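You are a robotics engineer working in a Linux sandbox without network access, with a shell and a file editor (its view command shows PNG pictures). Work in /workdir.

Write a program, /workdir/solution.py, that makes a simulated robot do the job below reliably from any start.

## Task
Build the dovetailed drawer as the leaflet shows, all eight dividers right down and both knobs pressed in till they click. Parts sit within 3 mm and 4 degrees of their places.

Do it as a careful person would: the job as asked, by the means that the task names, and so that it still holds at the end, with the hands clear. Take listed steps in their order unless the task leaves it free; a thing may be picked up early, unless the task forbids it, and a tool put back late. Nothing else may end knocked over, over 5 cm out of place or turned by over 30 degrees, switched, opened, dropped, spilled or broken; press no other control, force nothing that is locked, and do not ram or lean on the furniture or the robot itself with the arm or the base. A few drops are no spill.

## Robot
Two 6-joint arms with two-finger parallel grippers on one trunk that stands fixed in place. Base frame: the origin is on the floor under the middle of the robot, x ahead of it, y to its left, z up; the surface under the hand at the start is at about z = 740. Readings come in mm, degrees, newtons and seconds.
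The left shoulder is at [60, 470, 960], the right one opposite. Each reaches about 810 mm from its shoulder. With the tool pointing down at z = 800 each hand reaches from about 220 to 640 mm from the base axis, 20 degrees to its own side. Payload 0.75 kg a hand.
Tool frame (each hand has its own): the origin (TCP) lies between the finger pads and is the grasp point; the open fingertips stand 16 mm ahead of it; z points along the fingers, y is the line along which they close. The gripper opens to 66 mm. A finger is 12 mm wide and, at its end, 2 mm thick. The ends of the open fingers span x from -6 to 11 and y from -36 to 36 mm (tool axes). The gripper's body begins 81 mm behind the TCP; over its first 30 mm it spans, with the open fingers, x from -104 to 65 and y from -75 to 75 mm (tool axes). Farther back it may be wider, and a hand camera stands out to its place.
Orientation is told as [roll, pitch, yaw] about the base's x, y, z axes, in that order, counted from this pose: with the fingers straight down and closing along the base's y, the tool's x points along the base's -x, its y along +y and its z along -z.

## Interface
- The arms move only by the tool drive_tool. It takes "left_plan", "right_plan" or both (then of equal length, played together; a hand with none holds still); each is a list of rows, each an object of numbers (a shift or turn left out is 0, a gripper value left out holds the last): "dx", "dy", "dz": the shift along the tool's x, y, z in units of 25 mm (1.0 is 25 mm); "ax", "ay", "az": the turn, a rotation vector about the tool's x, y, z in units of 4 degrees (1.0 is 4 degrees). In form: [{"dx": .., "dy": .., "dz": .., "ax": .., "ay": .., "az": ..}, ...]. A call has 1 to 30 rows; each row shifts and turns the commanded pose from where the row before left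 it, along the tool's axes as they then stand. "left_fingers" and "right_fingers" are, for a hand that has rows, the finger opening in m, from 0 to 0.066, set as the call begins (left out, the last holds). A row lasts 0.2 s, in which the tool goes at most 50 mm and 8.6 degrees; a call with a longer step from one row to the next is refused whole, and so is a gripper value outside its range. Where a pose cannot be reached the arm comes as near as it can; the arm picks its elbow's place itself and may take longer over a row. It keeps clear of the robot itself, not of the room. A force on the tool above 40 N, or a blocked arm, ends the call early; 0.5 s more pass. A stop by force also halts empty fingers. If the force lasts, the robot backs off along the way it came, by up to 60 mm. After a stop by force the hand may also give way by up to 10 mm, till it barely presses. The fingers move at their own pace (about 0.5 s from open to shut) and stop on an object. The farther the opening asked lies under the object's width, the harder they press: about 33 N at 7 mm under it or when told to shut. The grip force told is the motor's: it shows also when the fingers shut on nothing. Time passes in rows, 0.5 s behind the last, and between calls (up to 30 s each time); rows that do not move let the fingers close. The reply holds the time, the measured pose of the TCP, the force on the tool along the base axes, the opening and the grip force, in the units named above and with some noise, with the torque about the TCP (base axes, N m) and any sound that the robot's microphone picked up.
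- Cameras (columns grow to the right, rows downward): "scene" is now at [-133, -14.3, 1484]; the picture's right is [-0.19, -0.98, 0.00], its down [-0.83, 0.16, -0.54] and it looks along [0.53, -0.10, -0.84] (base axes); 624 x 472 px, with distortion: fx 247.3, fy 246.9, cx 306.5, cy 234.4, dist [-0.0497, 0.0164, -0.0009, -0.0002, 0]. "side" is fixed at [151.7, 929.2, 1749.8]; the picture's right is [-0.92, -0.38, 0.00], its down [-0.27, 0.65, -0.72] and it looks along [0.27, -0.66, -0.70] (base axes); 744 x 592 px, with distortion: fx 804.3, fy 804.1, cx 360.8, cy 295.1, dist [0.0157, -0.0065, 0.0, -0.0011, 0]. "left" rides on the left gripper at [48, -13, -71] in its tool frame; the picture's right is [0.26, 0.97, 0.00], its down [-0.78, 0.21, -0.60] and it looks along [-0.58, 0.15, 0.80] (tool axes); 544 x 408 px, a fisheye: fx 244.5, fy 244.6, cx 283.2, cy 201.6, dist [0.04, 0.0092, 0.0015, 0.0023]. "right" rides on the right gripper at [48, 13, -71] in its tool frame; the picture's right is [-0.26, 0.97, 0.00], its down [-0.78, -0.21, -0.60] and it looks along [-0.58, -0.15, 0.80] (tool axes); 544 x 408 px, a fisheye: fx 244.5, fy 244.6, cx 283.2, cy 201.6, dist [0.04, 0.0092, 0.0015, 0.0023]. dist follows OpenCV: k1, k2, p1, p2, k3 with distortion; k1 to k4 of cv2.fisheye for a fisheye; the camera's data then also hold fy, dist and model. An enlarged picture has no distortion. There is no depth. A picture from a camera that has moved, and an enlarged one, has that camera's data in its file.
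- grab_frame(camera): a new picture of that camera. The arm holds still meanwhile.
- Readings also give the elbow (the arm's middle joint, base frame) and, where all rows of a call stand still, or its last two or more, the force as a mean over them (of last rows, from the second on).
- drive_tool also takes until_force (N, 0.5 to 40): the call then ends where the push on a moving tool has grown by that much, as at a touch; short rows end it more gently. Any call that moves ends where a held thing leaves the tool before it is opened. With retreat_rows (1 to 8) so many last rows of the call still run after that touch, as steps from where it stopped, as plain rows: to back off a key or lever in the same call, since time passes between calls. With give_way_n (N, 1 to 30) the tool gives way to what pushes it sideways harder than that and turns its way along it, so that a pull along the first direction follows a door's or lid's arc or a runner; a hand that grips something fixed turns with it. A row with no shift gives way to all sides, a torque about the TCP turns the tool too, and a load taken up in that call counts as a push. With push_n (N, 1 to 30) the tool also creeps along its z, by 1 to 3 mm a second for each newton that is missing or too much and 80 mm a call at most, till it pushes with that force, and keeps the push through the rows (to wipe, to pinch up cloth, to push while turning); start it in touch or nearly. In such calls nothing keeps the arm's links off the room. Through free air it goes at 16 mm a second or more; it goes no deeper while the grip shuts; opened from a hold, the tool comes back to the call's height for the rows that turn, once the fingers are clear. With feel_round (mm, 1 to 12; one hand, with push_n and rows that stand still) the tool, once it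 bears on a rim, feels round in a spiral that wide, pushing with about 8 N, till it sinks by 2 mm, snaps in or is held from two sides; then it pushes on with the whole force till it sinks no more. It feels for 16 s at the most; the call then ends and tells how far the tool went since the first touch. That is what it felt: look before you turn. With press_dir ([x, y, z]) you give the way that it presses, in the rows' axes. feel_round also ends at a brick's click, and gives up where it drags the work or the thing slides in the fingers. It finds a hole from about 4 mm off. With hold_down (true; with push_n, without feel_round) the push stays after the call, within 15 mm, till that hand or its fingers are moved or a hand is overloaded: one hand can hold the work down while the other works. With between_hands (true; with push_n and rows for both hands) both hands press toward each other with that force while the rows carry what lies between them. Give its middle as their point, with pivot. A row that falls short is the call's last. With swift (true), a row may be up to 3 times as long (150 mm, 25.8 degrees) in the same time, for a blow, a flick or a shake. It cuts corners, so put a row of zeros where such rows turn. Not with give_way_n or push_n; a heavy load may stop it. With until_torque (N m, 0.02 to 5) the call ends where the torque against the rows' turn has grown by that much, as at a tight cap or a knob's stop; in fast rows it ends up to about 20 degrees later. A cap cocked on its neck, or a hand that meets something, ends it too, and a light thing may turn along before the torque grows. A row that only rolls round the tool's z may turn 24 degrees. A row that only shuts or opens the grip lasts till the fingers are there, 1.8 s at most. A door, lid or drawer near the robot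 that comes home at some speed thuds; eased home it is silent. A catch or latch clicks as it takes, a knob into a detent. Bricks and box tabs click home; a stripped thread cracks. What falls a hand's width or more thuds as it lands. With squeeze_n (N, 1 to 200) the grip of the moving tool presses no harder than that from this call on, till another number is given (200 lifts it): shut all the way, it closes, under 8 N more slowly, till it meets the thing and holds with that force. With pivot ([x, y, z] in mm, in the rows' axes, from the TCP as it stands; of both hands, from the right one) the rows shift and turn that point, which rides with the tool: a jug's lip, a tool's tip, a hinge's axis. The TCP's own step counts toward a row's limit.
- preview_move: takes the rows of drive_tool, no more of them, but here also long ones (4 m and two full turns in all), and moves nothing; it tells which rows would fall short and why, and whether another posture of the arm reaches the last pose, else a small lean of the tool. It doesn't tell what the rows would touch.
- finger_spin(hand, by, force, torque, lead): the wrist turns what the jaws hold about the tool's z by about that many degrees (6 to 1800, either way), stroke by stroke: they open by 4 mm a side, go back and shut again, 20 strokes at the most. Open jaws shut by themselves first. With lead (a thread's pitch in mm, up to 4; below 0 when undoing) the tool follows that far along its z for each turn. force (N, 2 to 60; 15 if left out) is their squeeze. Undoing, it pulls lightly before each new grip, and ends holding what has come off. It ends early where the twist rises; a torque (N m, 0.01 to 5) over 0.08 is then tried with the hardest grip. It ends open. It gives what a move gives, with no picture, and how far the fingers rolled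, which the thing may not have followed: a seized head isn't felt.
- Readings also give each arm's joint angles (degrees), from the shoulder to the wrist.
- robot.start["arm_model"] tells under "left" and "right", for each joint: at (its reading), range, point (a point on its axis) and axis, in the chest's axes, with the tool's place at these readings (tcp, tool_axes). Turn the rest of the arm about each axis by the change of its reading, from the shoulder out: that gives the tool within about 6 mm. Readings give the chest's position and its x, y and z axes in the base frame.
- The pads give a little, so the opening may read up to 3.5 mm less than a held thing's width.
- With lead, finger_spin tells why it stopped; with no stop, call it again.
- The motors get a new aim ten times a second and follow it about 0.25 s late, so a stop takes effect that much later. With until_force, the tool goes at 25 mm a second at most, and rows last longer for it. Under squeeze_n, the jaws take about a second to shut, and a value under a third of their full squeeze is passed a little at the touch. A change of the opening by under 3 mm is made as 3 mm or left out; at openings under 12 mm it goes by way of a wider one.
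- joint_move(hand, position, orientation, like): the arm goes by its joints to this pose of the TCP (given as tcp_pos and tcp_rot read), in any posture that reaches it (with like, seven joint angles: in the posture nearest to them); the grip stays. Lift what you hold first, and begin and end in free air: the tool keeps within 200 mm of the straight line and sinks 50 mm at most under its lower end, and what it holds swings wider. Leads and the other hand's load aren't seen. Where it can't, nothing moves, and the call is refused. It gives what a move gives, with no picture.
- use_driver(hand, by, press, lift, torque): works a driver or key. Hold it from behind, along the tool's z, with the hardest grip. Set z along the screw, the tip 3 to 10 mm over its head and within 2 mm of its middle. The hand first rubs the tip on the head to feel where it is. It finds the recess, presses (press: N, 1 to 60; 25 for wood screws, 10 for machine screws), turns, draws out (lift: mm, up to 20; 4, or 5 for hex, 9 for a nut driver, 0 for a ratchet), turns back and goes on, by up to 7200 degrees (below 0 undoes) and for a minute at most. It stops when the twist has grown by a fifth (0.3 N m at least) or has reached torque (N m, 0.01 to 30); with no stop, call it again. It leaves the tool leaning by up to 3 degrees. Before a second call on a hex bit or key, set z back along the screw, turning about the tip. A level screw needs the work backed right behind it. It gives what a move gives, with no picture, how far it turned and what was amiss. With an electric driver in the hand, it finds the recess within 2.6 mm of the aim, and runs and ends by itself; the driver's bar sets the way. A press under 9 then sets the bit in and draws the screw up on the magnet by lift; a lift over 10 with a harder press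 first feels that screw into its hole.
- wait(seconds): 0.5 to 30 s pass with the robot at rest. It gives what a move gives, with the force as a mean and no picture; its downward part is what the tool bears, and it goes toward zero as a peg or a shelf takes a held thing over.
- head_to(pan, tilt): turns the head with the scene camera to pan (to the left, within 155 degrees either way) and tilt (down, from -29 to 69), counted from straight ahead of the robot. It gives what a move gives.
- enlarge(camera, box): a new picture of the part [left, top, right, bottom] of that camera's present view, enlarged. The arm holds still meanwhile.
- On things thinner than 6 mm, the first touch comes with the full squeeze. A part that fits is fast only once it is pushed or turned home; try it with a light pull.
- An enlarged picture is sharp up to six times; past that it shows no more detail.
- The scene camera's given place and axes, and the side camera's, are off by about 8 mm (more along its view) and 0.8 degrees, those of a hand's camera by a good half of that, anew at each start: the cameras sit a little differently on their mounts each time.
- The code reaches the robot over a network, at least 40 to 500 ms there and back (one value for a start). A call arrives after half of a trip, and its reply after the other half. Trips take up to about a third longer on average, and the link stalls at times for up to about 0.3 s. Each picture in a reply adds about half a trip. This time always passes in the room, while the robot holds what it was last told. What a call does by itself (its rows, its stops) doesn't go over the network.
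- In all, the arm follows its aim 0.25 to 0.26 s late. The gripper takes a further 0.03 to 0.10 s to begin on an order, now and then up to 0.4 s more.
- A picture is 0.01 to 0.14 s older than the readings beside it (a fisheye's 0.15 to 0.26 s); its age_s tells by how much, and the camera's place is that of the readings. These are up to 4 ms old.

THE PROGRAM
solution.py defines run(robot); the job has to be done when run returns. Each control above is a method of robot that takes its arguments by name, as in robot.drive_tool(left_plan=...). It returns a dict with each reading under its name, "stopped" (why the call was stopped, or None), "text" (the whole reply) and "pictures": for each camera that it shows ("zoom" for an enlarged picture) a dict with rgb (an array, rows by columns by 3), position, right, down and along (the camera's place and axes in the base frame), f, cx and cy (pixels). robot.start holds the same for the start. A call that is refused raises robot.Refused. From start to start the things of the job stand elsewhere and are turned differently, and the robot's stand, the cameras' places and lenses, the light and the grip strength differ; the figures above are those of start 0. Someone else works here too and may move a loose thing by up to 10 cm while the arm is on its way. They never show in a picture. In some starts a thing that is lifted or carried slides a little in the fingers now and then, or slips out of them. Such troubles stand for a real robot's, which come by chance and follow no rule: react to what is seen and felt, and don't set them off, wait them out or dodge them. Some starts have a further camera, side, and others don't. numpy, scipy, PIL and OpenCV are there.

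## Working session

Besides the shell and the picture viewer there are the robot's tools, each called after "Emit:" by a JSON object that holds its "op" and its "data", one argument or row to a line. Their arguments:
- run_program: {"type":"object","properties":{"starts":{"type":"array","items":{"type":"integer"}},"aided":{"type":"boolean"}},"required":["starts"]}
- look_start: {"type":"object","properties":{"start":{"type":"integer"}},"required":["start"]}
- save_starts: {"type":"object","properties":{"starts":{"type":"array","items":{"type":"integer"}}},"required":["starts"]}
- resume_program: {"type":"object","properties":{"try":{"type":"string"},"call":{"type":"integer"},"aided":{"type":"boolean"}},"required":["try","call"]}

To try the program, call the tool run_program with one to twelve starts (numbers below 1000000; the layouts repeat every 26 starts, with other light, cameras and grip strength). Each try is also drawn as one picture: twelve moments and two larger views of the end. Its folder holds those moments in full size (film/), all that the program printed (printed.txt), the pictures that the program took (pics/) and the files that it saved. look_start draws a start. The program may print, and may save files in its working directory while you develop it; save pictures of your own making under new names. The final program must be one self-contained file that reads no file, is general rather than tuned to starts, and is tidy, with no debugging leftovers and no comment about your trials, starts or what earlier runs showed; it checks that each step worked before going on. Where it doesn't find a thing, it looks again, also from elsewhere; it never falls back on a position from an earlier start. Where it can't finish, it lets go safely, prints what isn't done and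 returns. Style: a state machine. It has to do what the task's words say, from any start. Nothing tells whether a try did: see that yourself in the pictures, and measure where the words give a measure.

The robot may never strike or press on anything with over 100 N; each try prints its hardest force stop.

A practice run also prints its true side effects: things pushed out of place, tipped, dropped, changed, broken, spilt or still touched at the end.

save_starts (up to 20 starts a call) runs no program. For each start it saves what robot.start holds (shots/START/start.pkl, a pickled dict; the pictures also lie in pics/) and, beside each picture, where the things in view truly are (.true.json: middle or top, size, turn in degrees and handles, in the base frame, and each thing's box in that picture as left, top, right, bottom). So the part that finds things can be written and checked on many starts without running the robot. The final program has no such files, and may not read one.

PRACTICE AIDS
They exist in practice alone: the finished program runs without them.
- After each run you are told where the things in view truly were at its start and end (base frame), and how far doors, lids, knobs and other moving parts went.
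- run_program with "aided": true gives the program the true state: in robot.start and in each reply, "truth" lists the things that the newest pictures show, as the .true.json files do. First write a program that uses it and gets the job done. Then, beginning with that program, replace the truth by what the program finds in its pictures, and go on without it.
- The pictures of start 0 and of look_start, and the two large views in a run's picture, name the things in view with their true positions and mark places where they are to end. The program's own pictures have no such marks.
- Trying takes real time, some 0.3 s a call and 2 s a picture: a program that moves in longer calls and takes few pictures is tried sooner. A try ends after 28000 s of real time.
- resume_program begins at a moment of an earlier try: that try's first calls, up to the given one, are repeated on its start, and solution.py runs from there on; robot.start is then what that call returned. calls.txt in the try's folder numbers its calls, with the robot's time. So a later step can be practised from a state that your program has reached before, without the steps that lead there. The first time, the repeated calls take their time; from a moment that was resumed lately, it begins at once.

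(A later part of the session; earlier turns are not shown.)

View /workdir/pics/m.png

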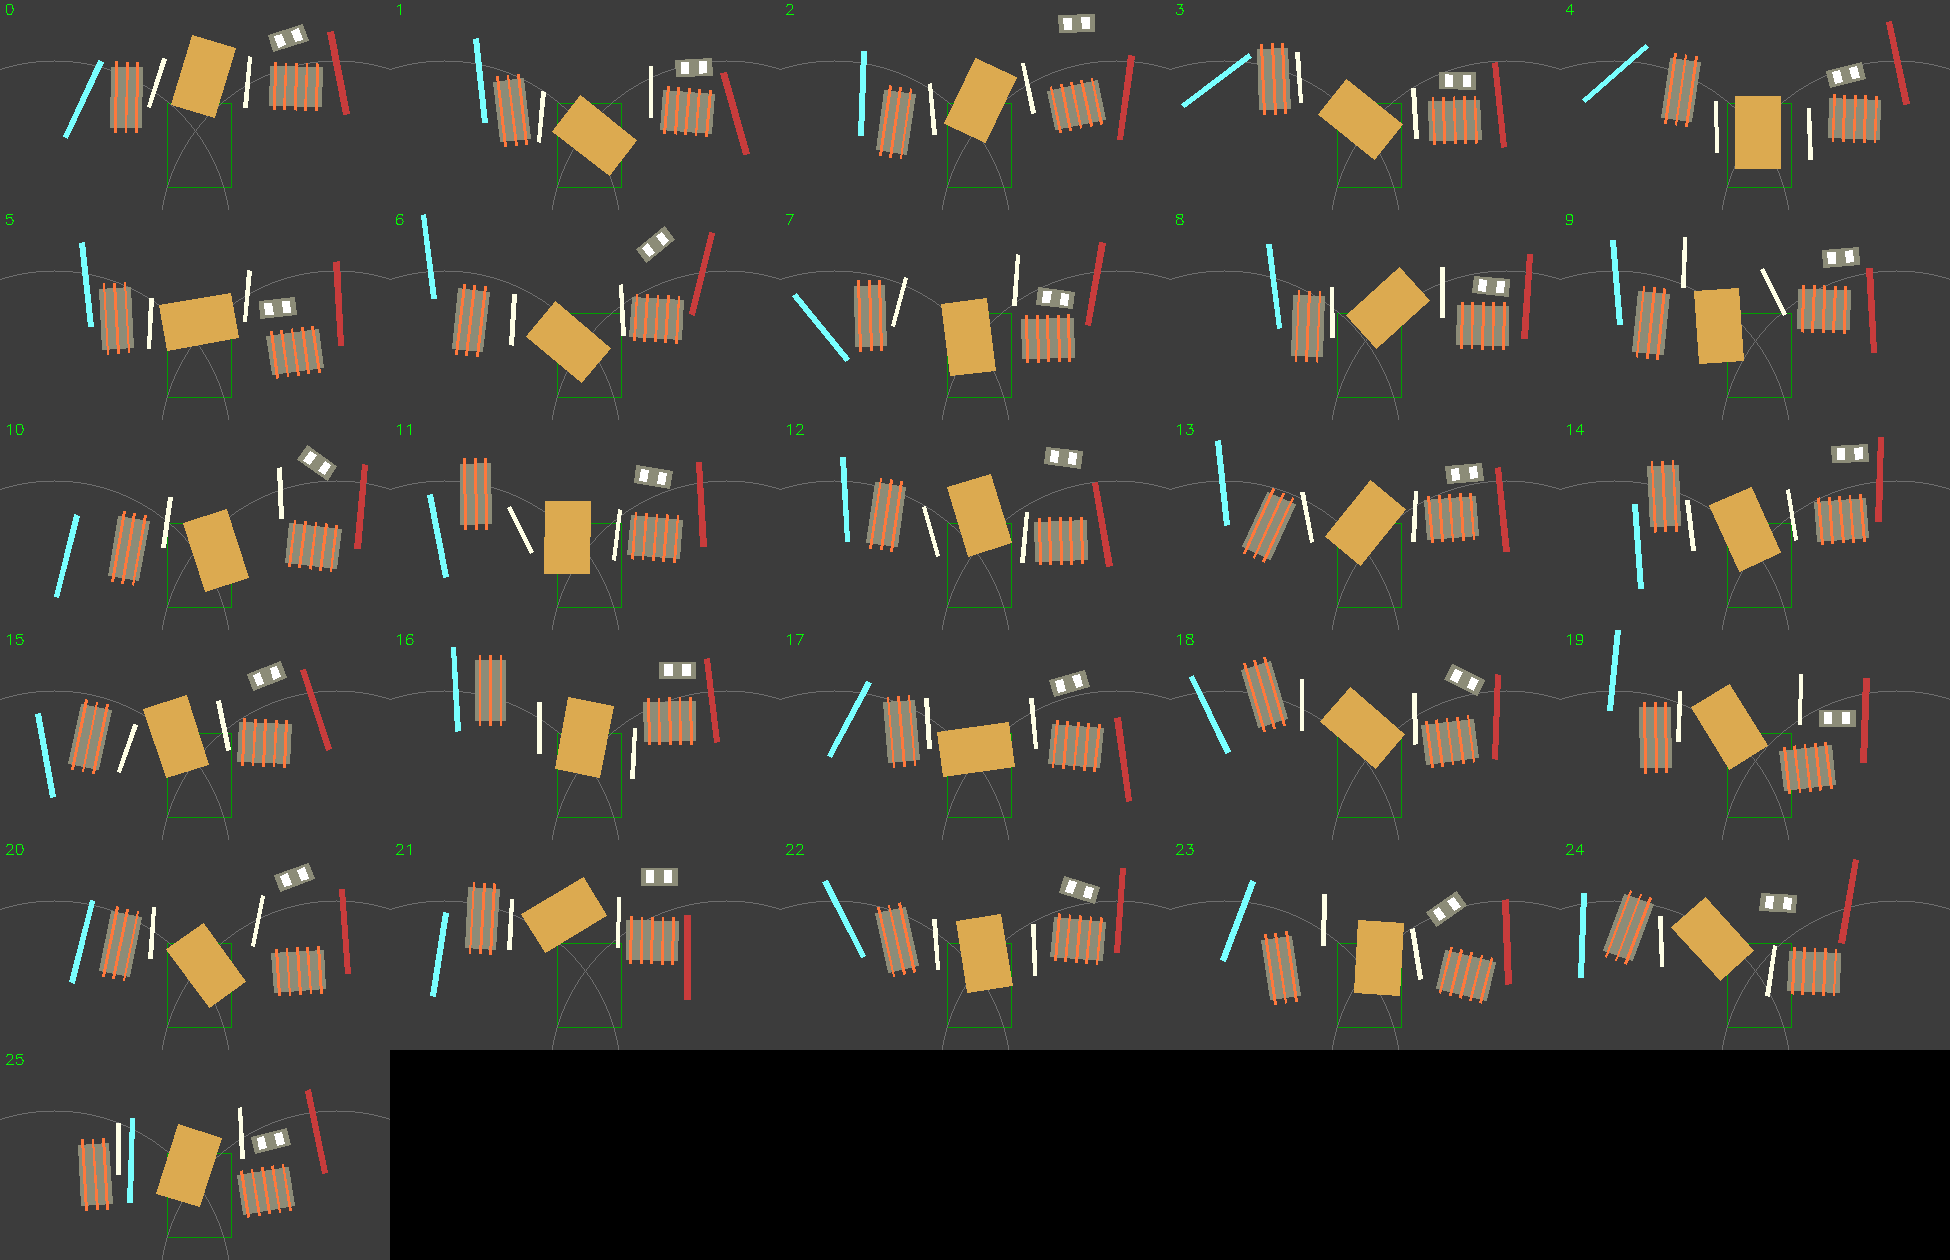

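Emit:
{"op": "run_program", "data": {
  "starts": [27,29,30,32,34,45,47,50,51],
  "aided": true
}}

```text
start 27: the program ran to its end; ended at 7 s after 7 calls; force stops 0; side effects: none; picture: runs/012_start27/film.png
truly, at the start (base frame, mm): oak drawer bottom middle [398.0, -32.0, 745.0], turned 52.0 degrees; dovetailed side middle [460.0, 146.0, 768.0], turned -95.0 degrees; dovetailed side middle [543.0, -220.0, 768.0], turned 90.0 degrees; ash back board middle [581.0, 349.0, 768.0], turned -174.0 degrees; walnut face board middle [472.0, -500.0, 768.0], turned -164.0 degrees; long divider middle [478.0, 278.0, 767.0], turned 6.0 degrees; long divider middle [482.0, 243.0, 767.0], turned 6.0 degrees; long divider middle [486.0, 208.0, 767.0], turned 6.0 degrees; short divider middle [483.0, -272.0, 767.0], turned -5.0 degrees; short divider middle [481.0, -307.0, 767.0], turned -5.0 degrees; short divider middle [478.0, -341.0, 767.0], turned -5.0 degrees; short divider middle [475.0, -376.0, 767.0], turned -5.0 degrees; short divider middle [472.0, -411.0, 767.0], turned -5.0 degrees; turned knob middle [623.0, -334.0, 760.0], turned -88.0 degrees; turned knob middle [625.0, -394.0, 760.0], turned -88.0 degrees; narrow grooved holder middle [482.0, 243.0, 749.0], turned -84.0 degrees
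truly, at the end (base frame, mm): oak drawer bottom middle [398.0, -32.0, 745.0], turned 52.0 degrees; dovetailed side middle [460.0, 146.0, 768.0], turned -95.0 degrees; dovetailed side middle [543.0, -220.0, 768.0], turned 90.0 degrees; ash back board middle [581.0, 349.0, 768.0], turned -174.0 degrees; walnut face board middle [472.0, -500.0, 768.0], turned -164.0 degrees; long divider middle [478.0, 278.0, 767.0], turned 6.0 degrees; long divider middle [482.0, 243.0, 767.0], turned 6.0 degrees; long divider middle [486.0, 208.0, 767.0], turned 6.0 degrees; short divider middle [483.0, -272.0, 767.0], turned -5.0 degrees; short divider middle [481.0, -307.0, 767.0], turned -5.0 degrees; short divider middle [478.0, -341.0, 767.0], turned -5.0 degrees; short divider middle [475.0, -376.0, 767.0], turned -5.0 degrees; short divider middle [472.0, -411.0, 767.0], turned -5.0 degrees; turned knob middle [623.0, -334.0, 760.0], turned -88.0 degrees; turned knob middle [625.0, -394.0, 760.0], turned -88.0 degrees; wide grooved holder middle [478.0, -341.0, 749.0], turned -95.0 degrees

start 29: the program ran to its end; ended at 6 s after 7 calls; force stops 0; side effects: none; picture: runs/012_start29/film.png
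truly, at the start (base frame, mm): oak drawer bottom middle [451.0, 14.0, 745.0], turned 51.0 degrees; dovetailed side middle [591.0, 219.0, 768.0], turned -86.0 degrees; dovetailed side middle [472.0, -167.0, 768.0], turned 93.0 degrees; ash back board middle [581.0, 496.0, 768.0], turned 127.0 degrees; walnut face board middle [500.0, -448.0, 768.0], turned -174.0 degrees; long divider middle [585.0, 339.0, 767.0], turned 2.0 degrees; long divider middle [586.0, 304.0, 767.0], turned 2.0 degrees; long divider middle [588.0, 269.0, 767.0], turned 2.0 degrees; short divider middle [447.0, -229.0, 767.0], turned 2.0 degrees; short divider middle [448.0, -264.0, 767.0], turned 2.0 degrees; short divider middle [449.0, -299.0, 767.0], turned 2.0 degrees; short divider middle [450.0, -334.0, 767.0], turned 2.0 degrees; short divider middle [451.0, -369.0, 767.0], turned 2.0 degrees; turned knob middle [581.0, -279.0, 760.0], turned -91.0 degrees; turned knob middle [580.0, -339.0, 760.0], turned -91.0 degrees; wide grooved holder middle [449.0, -299.0, 749.0], turned -88.0 degrees
truly, at the end (base frame, mm): oak drawer bottom middle [451.0, 14.0, 745.0], turned 51.0 degrees; dovetailed side middle [591.0, 219.0, 768.0], turned -86.0 degrees; dovetailed side middle [472.0, -167.0, 768.0], turned 93.0 degrees; ash back board middle [581.0, 496.0, 768.0], turned 127.0 degrees; walnut face board middle [500.0, -448.0, 768.0], turned -174.0 degrees; long divider middle [585.0, 339.0, 767.0], turned 2.0 degrees; long divider middle [586.0, 304.0, 767.0], turned 2.0 degrees; long divider middle [588.0, 269.0, 767.0], turned 2.0 degrees; short divider middle [447.0, -229.0, 767.0], turned 2.0 degrees; short divider middle [448.0, -264.0, 767.0], turned 2.0 degrees; short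 divider middle [449.0, -299.0, 767.0], turned 2.0 degrees; short divider middle [450.0, -334.0, 767.0], turned 2.0 degrees; short divider middle [451.0, -369.0, 767.0], turned 2.0 degrees; turned knob middle [581.0, -279.0, 760.0], turned -91.0 degrees; turned knob middle [580.0, -339.0, 760.0], turned -91.0 degrees; wide grooved holder middle [449.0, -299.0, 749.0], turned -88.0 degrees

start 30: the program ran to its end; ended at 8 s after 7 calls; force stops 0; side effects: none; picture: runs/012_start30/film.png
truly, at the start (base frame, mm): oak drawer bottom middle [408.0, -9.0, 745.0], turned -180.0 degrees; dovetailed side middle [427.0, 129.0, 768.0], turned -89.0 degrees; dovetailed side middle [403.0, -183.0, 768.0], turned 92.0 degrees; ash back board middle [605.0, 465.0, 768.0], turned -49.0 degrees; walnut face board middle [639.0, -475.0, 768.0], turned -168.0 degrees; long divider middle [555.0, 282.0, 767.0], turned -8.0 degrees; long divider middle [550.0, 247.0, 767.0], turned -8.0 degrees; long divider middle [545.0, 212.0, 767.0], turned -8.0 degrees; short divider middle [456.0, -262.0, 767.0], turned -1.0 degrees; short divider middle [455.0, -296.0, 767.0], turned -1.0 degrees; short divider middle [454.0, -331.0, 767.0], turned -1.0 degrees; short divider middle [453.0, -366.0, 767.0], turned -1.0 degrees; short divider middle [453.0, -401.0, 767.0], turned -1.0 degrees; turned knob middle [592.0, -274.0, 760.0], turned -75.0 degrees; turned knob middle [608.0, -332.0, 760.0], turned -75.0 degrees; wide grooved holder middle [454.0, -331.0, 749.0], turned -91.0 degrees
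truly, at the end (base frame, mm): oak drawer bottom middle [408.0, -9.0, 745.0], turned -180.0 degrees; dovetailed side middle [427.0, 129.0, 768.0], turned -89.0 degrees; dovetailed side middle [403.0, -183.0, 768.0], turned 92.0 degrees; ash back board middle [605.0, 465.0, 768.0], turned -49.0 degrees; walnut face board middle [639.0, -475.0, 768.0], turned -168.0 degrees; long divider middle [555.0, 282.0, 767.0], turned -8.0 degrees; long divider middle [550.0, 247.0, 767.0], turned -8.0 degrees; long divider middle [545.0, 212.0, 767.0], turned -8.0 degrees; short divider middle [456.0, -262.0, 767.0], turned -1.0 degrees; short divider middle [455.0, -296.0, 767.0], turned -1.0 degrees; short divider middle [454.0, -331.0, 767.0], turned -1.0 degrees; short divider middle [453.0, -366.0, 767.0], turned -1.0 degrees; short divider middle [453.0, -401.0, 767.0], turned -1.0 degrees; turned knob middle [592.0, -274.0, 760.0], turned -75.0 degrees; turned knob middle [608.0, -332.0, 760.0], turned -75.0 degrees; wide grooved holder middle [454.0, -331.0, 749.0], turned -91.0 degrees

start 32: the program ran to its end; ended at 9 s after 7 calls; force stops 0; side effects: none; picture: runs/012_start32/film.png
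truly, at the start (base frame, mm): oak drawer bottom middle [409.0, 55.0, 745.0], turned 51.0 degrees; dovetailed side middle [484.0, 240.0, 768.0], turned -94.0 degrees; dovetailed side middle [516.0, -124.0, 768.0], turned 93.0 degrees; ash back board middle [693.0, 521.0, 768.0], turned 7.0 degrees; walnut face board middle [637.0, -390.0, 768.0], turned 166.0 degrees; long divider middle [486.0, 416.0, 767.0], turned -6.0 degrees; long divider middle [482.0, 381.0, 767.0], turned -6.0 degrees; long divider middle [478.0, 346.0, 767.0], turned -6.0 degrees; short divider middle [492.0, -169.0, 767.0], turned -3.0 degrees; short divider middle [490.0, -204.0, 767.0], turned -3.0 degrees; short divider middle [488.0, -239.0, 767.0], turned -3.0 degrees; short divider middle [486.0, -274.0, 767.0], turned -3.0 degrees; short divider middle [484.0, -308.0, 767.0], turned -3.0 degrees; turned knob middle [716.0, -211.0, 760.0], turned -51.0 degrees; turned knob middle [753.0, -258.0, 760.0], turned -51.0 degrees; wide grooved holder middle [488.0, -239.0, 749.0], turned -93.0 degrees
truly, at the end (base frame, mm): oak drawer bottom middle [409.0, 55.0, 745.0], turned 51.0 degrees; dovetailed side middle [484.0, 240.0, 768.0], turned -94.0 degrees; dovetailed side middle [516.0, -124.0, 768.0], turned 93.0 degrees; ash back board middle [693.0, 521.0, 768.0], turned 7.0 degrees; walnut face board middle [637.0, -390.0, 768.0], turned 166.0 degrees; long divider middle [486.0, 416.0, 767.0], turned -6.0 degrees; long divider middle [482.0, 381.0, 767.0], turned -6.0 degrees; long divider middle [478.0, 346.0, 767.0], turned -6.0 degrees; short divider middle [492.0, -169.0, 767.0], turned -3.0 degrees; short divider middle [490.0, -204.0, 767.0], turned -3.0 degrees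; short divider middle [488.0, -239.0, 767.0], turned -3.0 degrees; short divider middle [486.0, -274.0, 767.0], turned -3.0 degrees; short divider middle [484.0, -308.0, 767.0], turned -3.0 degrees; turned knob middle [716.0, -211.0, 760.0], turned -51.0 degrees; turned knob middle [753.0, -258.0, 760.0], turned -51.0 degrees; narrow grooved holder middle [482.0, 381.0, 749.0], turned -96.0 degrees

start 34: the program ran to its end; ended at 9 s after 7 calls; force stops 0; side effects: none; picture: runs/012_start34/film.png
truly, at the start (base frame, mm): oak drawer bottom middle [523.0, -77.0, 745.0], turned 132.0 degrees; dovetailed side middle [509.0, 109.0, 768.0], turned -89.0 degrees; dovetailed side middle [576.0, -259.0, 768.0], turned 90.0 degrees; ash back board middle [596.0, 302.0, 768.0], turned 7.0 degrees; walnut face board middle [562.0, -541.0, 768.0], turned 176.0 degrees; long divider middle [464.0, 225.0, 767.0], turned -2.0 degrees; long divider middle [462.0, 190.0, 767.0], turned -2.0 degrees; long divider middle [461.0, 155.0, 767.0], turned -2.0 degrees; short divider middle [465.0, -323.0, 767.0], turned -1.0 degrees; short divider middle [465.0, -358.0, 767.0], turned -1.0 degrees; short divider middle [464.0, -393.0, 767.0], turned -1.0 degrees; short divider middle [463.0, -428.0, 767.0], turned -1.0 degrees; short divider middle [463.0, -463.0, 767.0], turned -1.0 degrees; turned knob middle [599.0, -391.0, 760.0], turned -95.0 degrees; turned knob middle [593.0, -451.0, 760.0], turned -95.0 degrees; wide grooved holder middle [464.0, -393.0, 749.0], turned -91.0 degrees
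truly, at the end (base frame, mm): oak drawer bottom middle [523.0, -77.0, 745.0], turned 132.0 degrees; dovetailed side middle [509.0, 109.0, 768.0], turned -89.0 degrees; dovetailed side middle [576.0, -259.0, 768.0], turned 90.0 degrees; ash back board middle [596.0, 302.0, 768.0], turned 7.0 degrees; walnut face board middle [562.0, -541.0, 768.0], turned 176.0 degrees; long divider middle [464.0, 225.0, 767.0], turned -2.0 degrees; long divider middle [462.0, 190.0, 767.0], turned -2.0 degrees; long divider middle [461.0, 155.0, 767.0], turned -2.0 degrees; short divider middle [465.0, -323.0, 767.0], turned -1.0 degrees; short divider middle [465.0, -358.0, 767.0], turned -1.0 degrees; short divider middle [464.0, -393.0, 767.0], turned -1.0 degrees; short divider middle [463.0, -428.0, 767.0], turned -1.0 degrees; short divider middle [463.0, -463.0, 767.0], turned -1.0 degrees; turned knob middle [599.0, -391.0, 760.0], turned -95.0 degrees; turned knob middle [593.0, -451.0, 760.0], turned -95.0 degrees; wide grooved holder middle [464.0, -393.0, 749.0], turned -91.0 degrees

start 45: the program ran to its end; ended at 6 s after 7 calls; force stops 0; side effects: none; picture: runs/012_start45/film.png
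truly, at the start (base frame, mm): oak drawer bottom middle [528.0, 86.0, 745.0], turned 32.0 degrees; dovetailed side middle [561.0, 253.0, 768.0], turned -92.0 degrees; dovetailed side middle [618.0, -152.0, 768.0], turned 89.0 degrees; ash back board middle [722.0, 470.0, 768.0], turned 175.0 degrees; walnut face board middle [548.0, -367.0, 768.0], turned 178.0 degrees; long divider middle [491.0, 366.0, 767.0], turned 1.0 degrees; long divider middle [491.0, 331.0, 767.0], turned 1.0 degrees; long divider middle [492.0, 296.0, 767.0], turned 1.0 degrees; short divider middle [382.0, -106.0, 767.0], turned 6.0 degrees; short divider middle [386.0, -141.0, 767.0], turned 6.0 degrees; short divider middle [390.0, -176.0, 767.0], turned 6.0 degrees; short divider middle [394.0, -210.0, 767.0], turned 6.0 degrees; short divider middle [398.0, -245.0, 767.0], turned 6.0 degrees; turned knob middle [555.0, -244.0, 760.0], turned -90.0 degrees; turned knob middle [555.0, -304.0, 760.0], turned -90.0 degrees; narrow grooved holder middle [491.0, 331.0, 749.0], turned -89.0 degrees
truly, at the end (base frame, mm): oak drawer bottom middle [528.0, 86.0, 745.0], turned 32.0 degrees; dovetailed side middle [561.0, 253.0, 768.0], turned -92.0 degrees; dovetailed side middle [618.0, -152.0, 768.0], turned 89.0 degrees; ash back board middle [722.0, 470.0, 768.0], turned 175.0 degrees; walnut face board middle [548.0, -367.0, 768.0], turned 178.0 degrees; long divider middle [491.0, 366.0, 767.0], turned 1.0 degrees; long divider middle [491.0, 331.0, 767.0], turned 1.0 degrees; long divider middle [492.0, 296.0, 767.0], turned 1.0 degrees; short divider middle [382.0, -106.0, 767.0], turned 6.0 degrees; short divider middle [386.0, -141.0, 767.0], turned 6.0 degrees; short divider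 middle [390.0, -176.0, 767.0], turned 6.0 degrees; short divider middle [394.0, -210.0, 767.0], turned 6.0 degrees; short divider middle [398.0, -245.0, 767.0], turned 6.0 degrees; turned knob middle [555.0, -244.0, 760.0], turned -90.0 degrees; turned knob middle [555.0, -304.0, 760.0], turned -90.0 degrees; narrow grooved holder middle [491.0, 331.0, 749.0], turned -89.0 degrees

start 47: the program ran to its end; ended at 7 s after 7 calls; force stops 0; side effects: none; picture: runs/012_start47/film.png
truly, at the start (base frame, mm): oak drawer bottom middle [600.0, 69.0, 745.0], turned -59.0 degrees; dovetailed side middle [569.0, 248.0, 768.0], turned -93.0 degrees; dovetailed side middle [575.0, -112.0, 768.0], turned 89.0 degrees; ash back board middle [468.0, 484.0, 768.0], turned -9.0 degrees; walnut face board middle [458.0, -342.0, 768.0], turned 180.0 degrees; long divider middle [590.0, 377.0, 767.0], turned -3.0 degrees; long divider middle [588.0, 342.0, 767.0], turned -3.0 degrees; long divider middle [586.0, 307.0, 767.0], turned -3.0 degrees; short divider middle [516.0, -154.0, 767.0], turned -1.0 degrees; short divider middle [515.0, -189.0, 767.0], turned -1.0 degrees; short divider middle [515.0, -224.0, 767.0], turned -1.0 degrees; short divider middle [514.0, -259.0, 767.0], turned -1.0 degrees; short divider middle [514.0, -294.0, 767.0], turned -1.0 degrees; turned knob middle [728.0, -217.0, 760.0], turned -90.0 degrees; turned knob middle [728.0, -277.0, 760.0], turned -90.0 degrees; wide grooved holder middle [515.0, -224.0, 749.0], turned -91.0 degrees
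truly, at the end (base frame, mm): oak drawer bottom middle [600.0, 69.0, 745.0], turned -59.0 degrees; dovetailed side middle [569.0, 248.0, 768.0], turned -93.0 degrees; dovetailed side middle [575.0, -112.0, 768.0], turned 89.0 degrees; ash back board middle [468.0, 484.0, 768.0], turned -9.0 degrees; walnut face board middle [458.0, -342.0, 768.0], turned 180.0 degrees; long divider middle [590.0, 377.0, 767.0], turned -3.0 degrees; long divider middle [588.0, 342.0, 767.0], turned -3.0 degrees; long divider middle [586.0, 307.0, 767.0], turned -3.0 degrees; short divider middle [516.0, -154.0, 767.0], turned -1.0 degrees; short divider middle [515.0, -189.0, 767.0], turned -1.0 degrees; short divider middle [515.0, -224.0, 767.0], turned -1.0 degrees; short divider middle [514.0, -259.0, 767.0], turned -1.0 degrees; short divider middle [514.0, -294.0, 767.0], turned -1.0 degrees; turned knob middle [728.0, -217.0, 760.0], turned -90.0 degrees; turned knob middle [728.0, -277.0, 760.0], turned -90.0 degrees; narrow grooved holder middle [588.0, 342.0, 749.0], turned -93.0 degrees

start 50: the program ran to its end; ended at 5 s after 7 calls; force stops 0; side effects: none; picture: runs/012_start50/film.png
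truly, at the start (base frame, mm): oak drawer bottom middle [520.0, 141.0, 745.0], turned 42.0 degrees; dovetailed side middle [512.0, 313.0, 768.0], turned -88.0 degrees; dovetailed side middle [413.0, -54.0, 768.0], turned 81.0 degrees; ash back board middle [531.0, 576.0, 768.0], turned 178.0 degrees; walnut face board middle [645.0, -313.0, 768.0], turned 170.0 degrees; long divider middle [571.0, 455.0, 767.0], turned -20.0 degrees; long divider middle [558.0, 422.0, 767.0], turned -20.0 degrees; long divider middle [546.0, 389.0, 767.0], turned -20.0 degrees; short divider middle [414.0, -127.0, 767.0], turned -3.0 degrees; short divider middle [413.0, -162.0, 767.0], turned -3.0 degrees; short divider middle [411.0, -197.0, 767.0], turned -3.0 degrees; short divider middle [410.0, -232.0, 767.0], turned -3.0 degrees; short divider middle [408.0, -267.0, 767.0], turned -3.0 degrees; turned knob middle [642.0, -48.0, 760.0], turned -94.0 degrees; turned knob middle [638.0, -108.0, 760.0], turned -94.0 degrees; narrow grooved holder middle [558.0, 422.0, 749.0], turned -110.0 degrees
truly, at the end (base frame, mm): oak drawer bottom middle [520.0, 141.0, 745.0], turned 42.0 degrees; dovetailed side middle [512.0, 313.0, 768.0], turned -88.0 degrees; dovetailed side middle [413.0, -54.0, 768.0], turned 81.0 degrees; ash back board middle [531.0, 576.0, 768.0], turned 178.0 degrees; walnut face board middle [645.0, -313.0, 768.0], turned 170.0 degrees; long divider middle [571.0, 455.0, 767.0], turned -20.0 degrees; long divider middle [558.0, 422.0, 767.0], turned -20.0 degrees; long divider middle [546.0, 389.0, 767.0], turned -20.0 degrees; short divider middle [414.0, -127.0, 767.0], turned -3.0 degrees; short divider middle [413.0, -162.0, 767.0], turned -3.0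 degrees; short divider middle [411.0, -197.0, 767.0], turned -3.0 degrees; short divider middle [410.0, -232.0, 767.0], turned -3.0 degrees; short divider middle [408.0, -267.0, 767.0], turned -3.0 degrees; turned knob middle [642.0, -48.0, 760.0], turned -94.0 degrees; turned knob middle [638.0, -108.0, 760.0], turned -94.0 degrees; narrow grooved holder middle [558.0, 422.0, 749.0], turned -110.0 degrees

start 51: the program ran to its end; ended at 7 s after 7 calls; force stops 0; side effects: none; picture: runs/012_start51/film.png
truly, at the start (base frame, mm): oak drawer bottom middle [464.0, 20.0, 745.0], turned -18.0 degrees; dovetailed side middle [520.0, 255.0, 768.0], turned -90.0 degrees; dovetailed side middle [573.0, -154.0, 768.0], turned 93.0 degrees; ash back board middle [482.0, 213.0, 768.0], turned -2.0 degrees; walnut face board middle [578.0, -405.0, 768.0], turned -168.0 degrees; long divider middle [433.0, 368.0, 767.0], turned 3.0 degrees; long divider middle [435.0, 333.0, 767.0], turned 3.0 degrees; long divider middle [437.0, 298.0, 767.0], turned 3.0 degrees; short divider middle [370.0, -167.0, 767.0], turned 9.0 degrees; short divider middle [375.0, -202.0, 767.0], turned 9.0 degrees; short divider middle [381.0, -237.0, 767.0], turned 9.0 degrees; short divider middle [386.0, -271.0, 767.0], turned 9.0 degrees; short divider middle [392.0, -306.0, 767.0], turned 9.0 degrees; turned knob middle [539.0, -223.0, 760.0], turned -76.0 degrees; turned knob middle [554.0, -281.0, 760.0], turned -76.0 degrees; narrow grooved holder middle [435.0, 333.0, 749.0], turned -87.0 degrees
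truly, at the end (base frame, mm): oak drawer bottom middle [464.0, 20.0, 745.0], turned -18.0 degrees; dovetailed side middle [520.0, 255.0, 768.0], turned -90.0 degrees; dovetailed side middle [573.0, -154.0, 768.0], turned 93.0 degrees; ash back board middle [482.0, 213.0, 768.0], turned -2.0 degrees; walnut face board middle [578.0, -405.0, 768.0], turned -168.0 degrees; long divider middle [433.0, 368.0, 767.0], turned 3.0 degrees; long divider middle [435.0, 333.0, 767.0], turned 3.0 degrees; long divider middle [437.0, 298.0, 767.0], turned 3.0 degrees; short divider middle [370.0, -167.0, 767.0], turned 9.0 degrees; short divider middle [375.0, -202.0, 767.0], turned 9.0 degrees; short divider middle [381.0, -237.0, 767.0], turned 9.0 degrees; short divider middle [386.0, -271.0, 767.0], turned 9.0 degrees; short divider middle [392.0, -306.0, 767.0], turned 9.0 degrees; turned knob middle [539.0, -223.0, 760.0], turned -76.0 degrees; turned knob middle [554.0, -281.0, 760.0], turned -76.0 degrees; narrow grooved holder middle [435.0, 333.0, 749.0], turned -87.0 degrees
```

```bash
cd /workdir; ls; ls dev; wc -l dev/*.py; cat dev/mk.sh
```

```text
__pycache__
dev
pics
runs
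shots
solution.py
start0
a_head.py
b_shapes.py
c_vision.py
d_arm.py
e1.py
e2.py
e3.py
e4.py
e5.py
e6.py
e7.py
fitdims.py
lib0.py
mk.sh
mont.py
off.py
off0.py
old_b_shapes.txt
z_exp.py
   78 dev/a_head.py
  192 dev/b_shapes.py
  307 dev/c_vision.py
  228 dev/d_arm.py
   24 dev/e1.py
   41 dev/e2.py
   23 dev/e3.py
   24 dev/e4.py
   39 dev/e5.py
   43 dev/e6.py
    8 dev/e7.py
   83 dev/fitdims.py
   86 dev/lib0.py
    9 dev/mont.py
   49 dev/off.py
    4 dev/off0.py
   26 dev/z_exp.py
 1264 total
#!/bin/bash
# mk.sh [extra files] : builds solution.py
cd /workdir/dev; cat [a-y]_*.py "$@" > ../solution.py; python -m py_compile ../solution.py && wc -l ../solution.py
```

```bash
cd /workdir/dev; cat a_head.py b_shapes.py
```

```text
"""Builds the dovetailed drawer of the leaflet with two arms.

Every part is a known solid. Its place is found by fitting the solid's edges to the pictures of the
head camera and the hand cameras; a held part is brought over its seat by looking at both together.
Lengths are in mm and angles in radians, unless a name says otherwise. Poses are 4 x 4 matrices.
"""
import cv2
import numpy as np
from scipy.spatial import ConvexHull
from scipy.spatial.transform import Rotation

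DEG = np.pi / 180
EX, EY, EZ = np.eye(3)
TABLE = 740.0


# ---------------------------------------------------------------- poses

def turn(vector):
    """Rotation matrix of a rotation vector."""
    return cv2.Rodrigues(np.asarray(vector, float))[0]


def turn_of(matrix):
    """Rotation vector of a rotation matrix (or of a pose)."""
    return Rotation.from_matrix(matrix[:3, :3]).as_rotvec()


def pose(place=(0, 0, 0), axes=np.eye(3)):
    out = np.eye(4)
    out[:3, :3], out[:3, 3] = axes, place
    return out


def flat(x, y, z, yaw=0.0):
    return pose((x, y, z), turn(EZ * yaw))


def about(point, vector):
    """The motion that turns by a rotation vector about a point."""
    axes = turn(vector)
    return pose(point - axes @ point, axes)


def inverse(T):
    return pose(-T[:3, :3].T @ T[:3, 3], T[:3, :3].T)


def carry(T, points):
    return np.asarray(points, float) @ T[:3, :3].T + T[:3, 3]


def yaw_of(T):
    return np.arctan2(T[1, 0], T[0, 0])


def wrap(angle, period=2 * np.pi):
    return (angle + period / 2) % period - period / 2


def unit(v):
    return v / (np.linalg.norm(v, axis=-1, keepdims=True) + 1e-12)


def between(A, B, share):
    """The pose that lies this share of the way from A to B."""
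    return pose(A[:3, 3] + share * (B[:3, 3] - A[:3, 3]),
                turn(share * turn_of(B[:3, :3] @ A[:3, :3].T)) @ A[:3, :3])


def apart(A, B):
    """Distance and angle between two poses."""
    return np.linalg.norm(A[:3, 3] - B[:3, 3]), np.linalg.norm(turn_of(A[:3, :3] @ B[:3, :3].T))


def twist(A, B):
    """Shift and turn from one pose to another, in the base's axes."""
    return np.r_[B[:3, 3] - A[:3, 3], turn_of(B[:3, :3] @ A[:3, :3].T)]


# ---------------------------------------------------------------- solids

class Solid:
    """A union of convex pieces, with points spread along its outer edges."""

    STEP = 1.5

    def __init__(self, pieces, rings=(), edges=True):
        self.corners = [np.array(p, float) for p in pieces]
        hulls = [ConvexHull(c) for c in self.corners]
        planes = [h.equations[np.unique(h.equations.round(4), axis=0, return_index=True)[1]] for h in hulls]
        self.planes = np.vstack(planes)
        self.first = np.cumsum([0] + [len(p) for p in planes[:-1]])
        cloud = np.vstack(self.corners)
        self.low, self.high = cloud.min(0), cloud.max(0)
        if edges:
            rows = [self.true_edges(np.concatenate([self.edge_points(h) for h in hulls]))]
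            rows += [self.ring_points(*ring) for ring in rings]
            self.point, self.along, self.normal1, self.normal2, self.into1, self.into2 = \
                np.concatenate(rows).transpose(1, 0, 2)
            self.rank = (np.arange(len(self.point)) * 0.618034) % 1

    def edge_points(self, hull):
        rows = []
        for i, simplex in enumerate(hull.simplices):
            for k, j in enumerate(hull.neighbors[i]):
                n1, n2 = hull.equations[i, :3], hull.equations[j, :3]
                if j < i or n1 @ n2 > 0.9999:
                    continue
                a, b = hull.points[np.delete(simplex, k)]
                count = max(1, round(np.linalg.norm(b - a) / self.STEP))
                into1, into2 = -unit(n2 - n1 * (n1 @ n2)), -unit(n1 - n2 * (n1 @ n2))
                rows += [(a + (b - a) * (s + 0.5) / count, unit(b - a), n1, n2, into1, into2) for s in range(count)]
        return np.array(rows)

    def true_edges(self, rows):
        """Drops the points where another piece covers an edge or carries one of its faces on."""
        point, _, n1, n2, into1, into2 = rows.transpose(1, 0, 2)
        probes = [point - 0.3 * into1 - 0.02 * n1, point - 0.3 * into2 - 0.02 * n2, point + 0.2 * unit(n1 + n2)]
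        return rows[np.all([self.depth(p) > 0 for p in probes], axis=0)]

    @staticmethod
    def ring_points(centre, normal, radius):
        """The rim of a round hole in a face."""
        angle = np.arange(24)[:, None] * np.pi / 12
        out = np.cos(angle) * EZ + np.sin(angle) * np.cross(normal, EZ)
        face = np.tile(normal, (24, 1))
        return np.stack([centre + radius * out, np.cross(face, out), face, face, out, -out], axis=1)

    def depth(self, points):
        """About the distance of points from the solid; below 0 inside."""
        height = points @ self.planes[:, :3].T + self.planes[:, 3]
        return np.maximum.reduceat(height, self.first, axis=1).min(1)

    def first_hit(self, eye, points, grow=0.0):
        """Where the rays from the eye through the points enter the solid (1 is at the point)."""
        out = np.full(len(points), np.inf)
        rays = points - eye
        with np.errstate(divide="ignore", invalid="ignore"):
            a, b = (self.low - grow - 0.1 - eye) / rays, (self.high + grow + 0.1 - eye) / rays
            near = np.maximum(np.minimum(a, b).max(1), 0) < np.maximum(a, b).min(1)
            if near.any():
                slope = rays[near] @ self.planes[:, :3].T + 1e-12
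                cut = (grow - self.planes[:, 3] - self.planes[:, :3] @ eye) / slope
                enter = np.maximum.reduceat(np.where(slope < 0, cut, -np.inf), self.first, axis=1)
                leave = np.minimum.reduceat(np.where(slope > 0, cut, np.inf), self.first, axis=1)
                out[near] = np.where((enter < leave) & (enter > 0), enter, np.inf).min(1)
        return out


def box(xs, ys, zs):
    return [(x, y, z) for x in xs for y in ys for z in zs]


def spans(start, end, centres, width):
    """What is left of start..end between cuts of this width."""
    marks = [start] + [c + s * width / 2 for c in centres for s in (-1, 1)] + [end]
    return list(zip(marks[::2], marks[1::2]))


def mirrored(pieces):
    return pieces + [[(-x, y, z) for x, y, z in piece] for piece in pieces]


# A board's frame lies in the middle of its underside, with x along it and y toward its grooves.
WALL, FLOOR, DIVIDER = 56.0, 11.0, 38.0
SIDE_AT, SHOULDER = 121.0, 75.0
LONG_AT, SHORT_AT = np.arange(-1, 2) * 39.0, np.arange(-2, 3) * 118 / 3
HOLE_AT, HOLE_HEIGHT, PEG = 59.0, 29.0, 11.0
SLOT_PITCH, SLOT_FLOOR = 35.0, 8.0
TIP = 16.0
THICKNESS = dict(side=12.0, back=16.0, face=18.0, long=6.0, short=6.0, knob=24.0)


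def bottom_solid():
    across = (-SHOULDER, SHOULDER)
    tongues = box((-118.8, 118.8), across, (6, FLOOR)) + box((-120, 120), across, (7, FLOOR - 1))
    return Solid([box((-115, 115), across, (0, 6)), tongues])


def side_solid():
    def wall(start, end, ys, foot):
        return box((start, end), ys, (foot, WALL - 5)) + box(np.clip((start, end), -73.3, 73.3), ys, [WALL])

    pieces = [box((-SHOULDER, SHOULDER), (-6, 6), (0, 5.6)), wall(-SHOULDER, SHOULDER, (-6, 0.6), 0),
              wall(-SHOULDER, SHOULDER, (-6, 3), 11.4)]
    pieces += [wall(start, end, (-6, 6), 11.4) for start, end in spans(-SHOULDER, SHOULDER, LONG_AT, 7)]
    tail = box([73.3], (-2.95, 2.95), (0, WALL - 5)) + box([84], (-5.6, 5.6), (0, WALL - 5))
    tail += box([73.3], (-1.75, 1.75), [WALL]) + box([82.4], (-3.95, 3.95), [WALL])
    return Solid(pieces + mirrored([tail]))


def board_solid(thickness, rings=()):
    """The back or the face."""
    t, z = thickness / 2, (0, WALL)
    floor = t - 9.4
    pieces = [box((-140, 140), (-t, floor), z), box((-100, 100), (-t, t - 3), z)]
    pieces += [box(x, (-t, t), z) for x in spans(-100, 100, SHORT_AT, 7)]
    cheeks = [box([SIDE_AT + s * 3.8], [t], z) + box([SIDE_AT + s * 6.2], [floor], z) + box([end], (floor, t), z)
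              for s, end in ((-1, 100), (1, 140))]
    return Solid(pieces + mirrored(cheeks), rings)


def divider_solid(half, notches, notched_on_top):
    t, c = (-3, 3), 1.45
    pieces = [box((-half, half), t, (c, 18.5)) + box((c - half, half - c), t, [0])]
    pieces += [box((a, b), t, (18.5, DIVIDER - c)) + box((a + c, b - c), t, [DIVIDER])
               for a, b in spans(-half, half, notches, 6.9)]
    return Solid(pieces if notched_on_top else [[(x, y, DIVIDER - z) for x, y, z in p] for p in pieces])


def slots(count):
    return (np.arange(count) - (count - 1) / 2) * SLOT_PITCH


def holder_solid(half, count):
    edge = slots(count)[-1] + 16
    ribs = [box((-half, half), y, (0, 18)) for y in spans(-edge, edge, slots(count), 7)]
    return Solid([box((-half, half), (-edge, edge), (0, SLOT_FLOOR))] + ribs)


def knob_solid():
    """Along x, the peg ahead; the origin is where the peg leaves the flange."""
    profile = [[(PEG, 3.4), (PEG - 1.6, 5), (0, 5)], [(0, 12), (-3, 12), (-7, 7)], [(-7, 7), (-11, 7)],
               [(-11, 7), (-16, 12), (-22, 12), (-26, 8)]]
    angles = np.arange(24) * np.pi / 12
    return Solid([[(x, r * np.cos(a), r * np.sin(a)) for x, r in part for a in angles] for part in profile])


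def tray_solid():
    rails = [box((-24, 24), (y - 2, y + 2), (8, 13)) for y in (-43, -17, 17, 43)]
    return Solid([box((-28, 28), (-60, 60), (0, 8))] + rails)


def finger_corners(side):
    """In the tool's axes, with the pad at y = 0: the blade, and the knuckle behind it."""
    blade = box((-2.4, 7.5), (0, 1.7 * side), [TIP]) + box((-24.3, 19.6), (6 * side, 28.5 * side), [-45])
    return blade, box((-25, 28), (6 * side, 35 * side), (-81, -40))


def finger_solid(side):
    """The blade alone, with the edges of its front part."""
    solid = Solid(finger_corners(side)[:1])
    solid.rank[solid.point[:, 2] < -35] = np.inf
    return solid


def shade(*pieces):
    """A solid that only hides things or stands in the way."""
    return Solid(pieces, edges=False)


BLADES = {side: finger_solid(side) for side in (-1, 1)}
FINGERS = {side: shade(*finger_corners(side)) for side in (-1, 1)}
PALM = shade(box((-35, 35), (-75, 75), (-111, -81)), box((-104, -35), (-30, 30), (-135, -81)),
             box((-40, 65), (-40, 40), (-215, -83)))
LINK = shade(box((-35, 35), (-40, 40), (-30, 330)))
DECK = shade(box((-300, 178), (-700, 700), (700, 832)))
SOLIDS = dict(
    bottom=bottom_solid(), side=side_solid(), back=board_solid(THICKNESS["back"]),
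    face=board_solid(THICKNESS["face"], [(np.array([x, -9, HOLE_HEIGHT]), -EY, 5.0) for x in (-HOLE_AT, HOLE_AT)]),
    long=divider_solid(117.6, SHORT_AT, True), short=divider_solid(77.7, LONG_AT, False), knob=knob_solid(),
    long_holder=holder_solid(100, 3), short_holder=holder_solid(65, 5), tray=tray_solid())


class Body:
    """A solid at a place."""

    def __init__(self, kind, T, solid=None):
        self.kind, self.T, self.solid = kind, T, solid or SOLIDS[kind]
```

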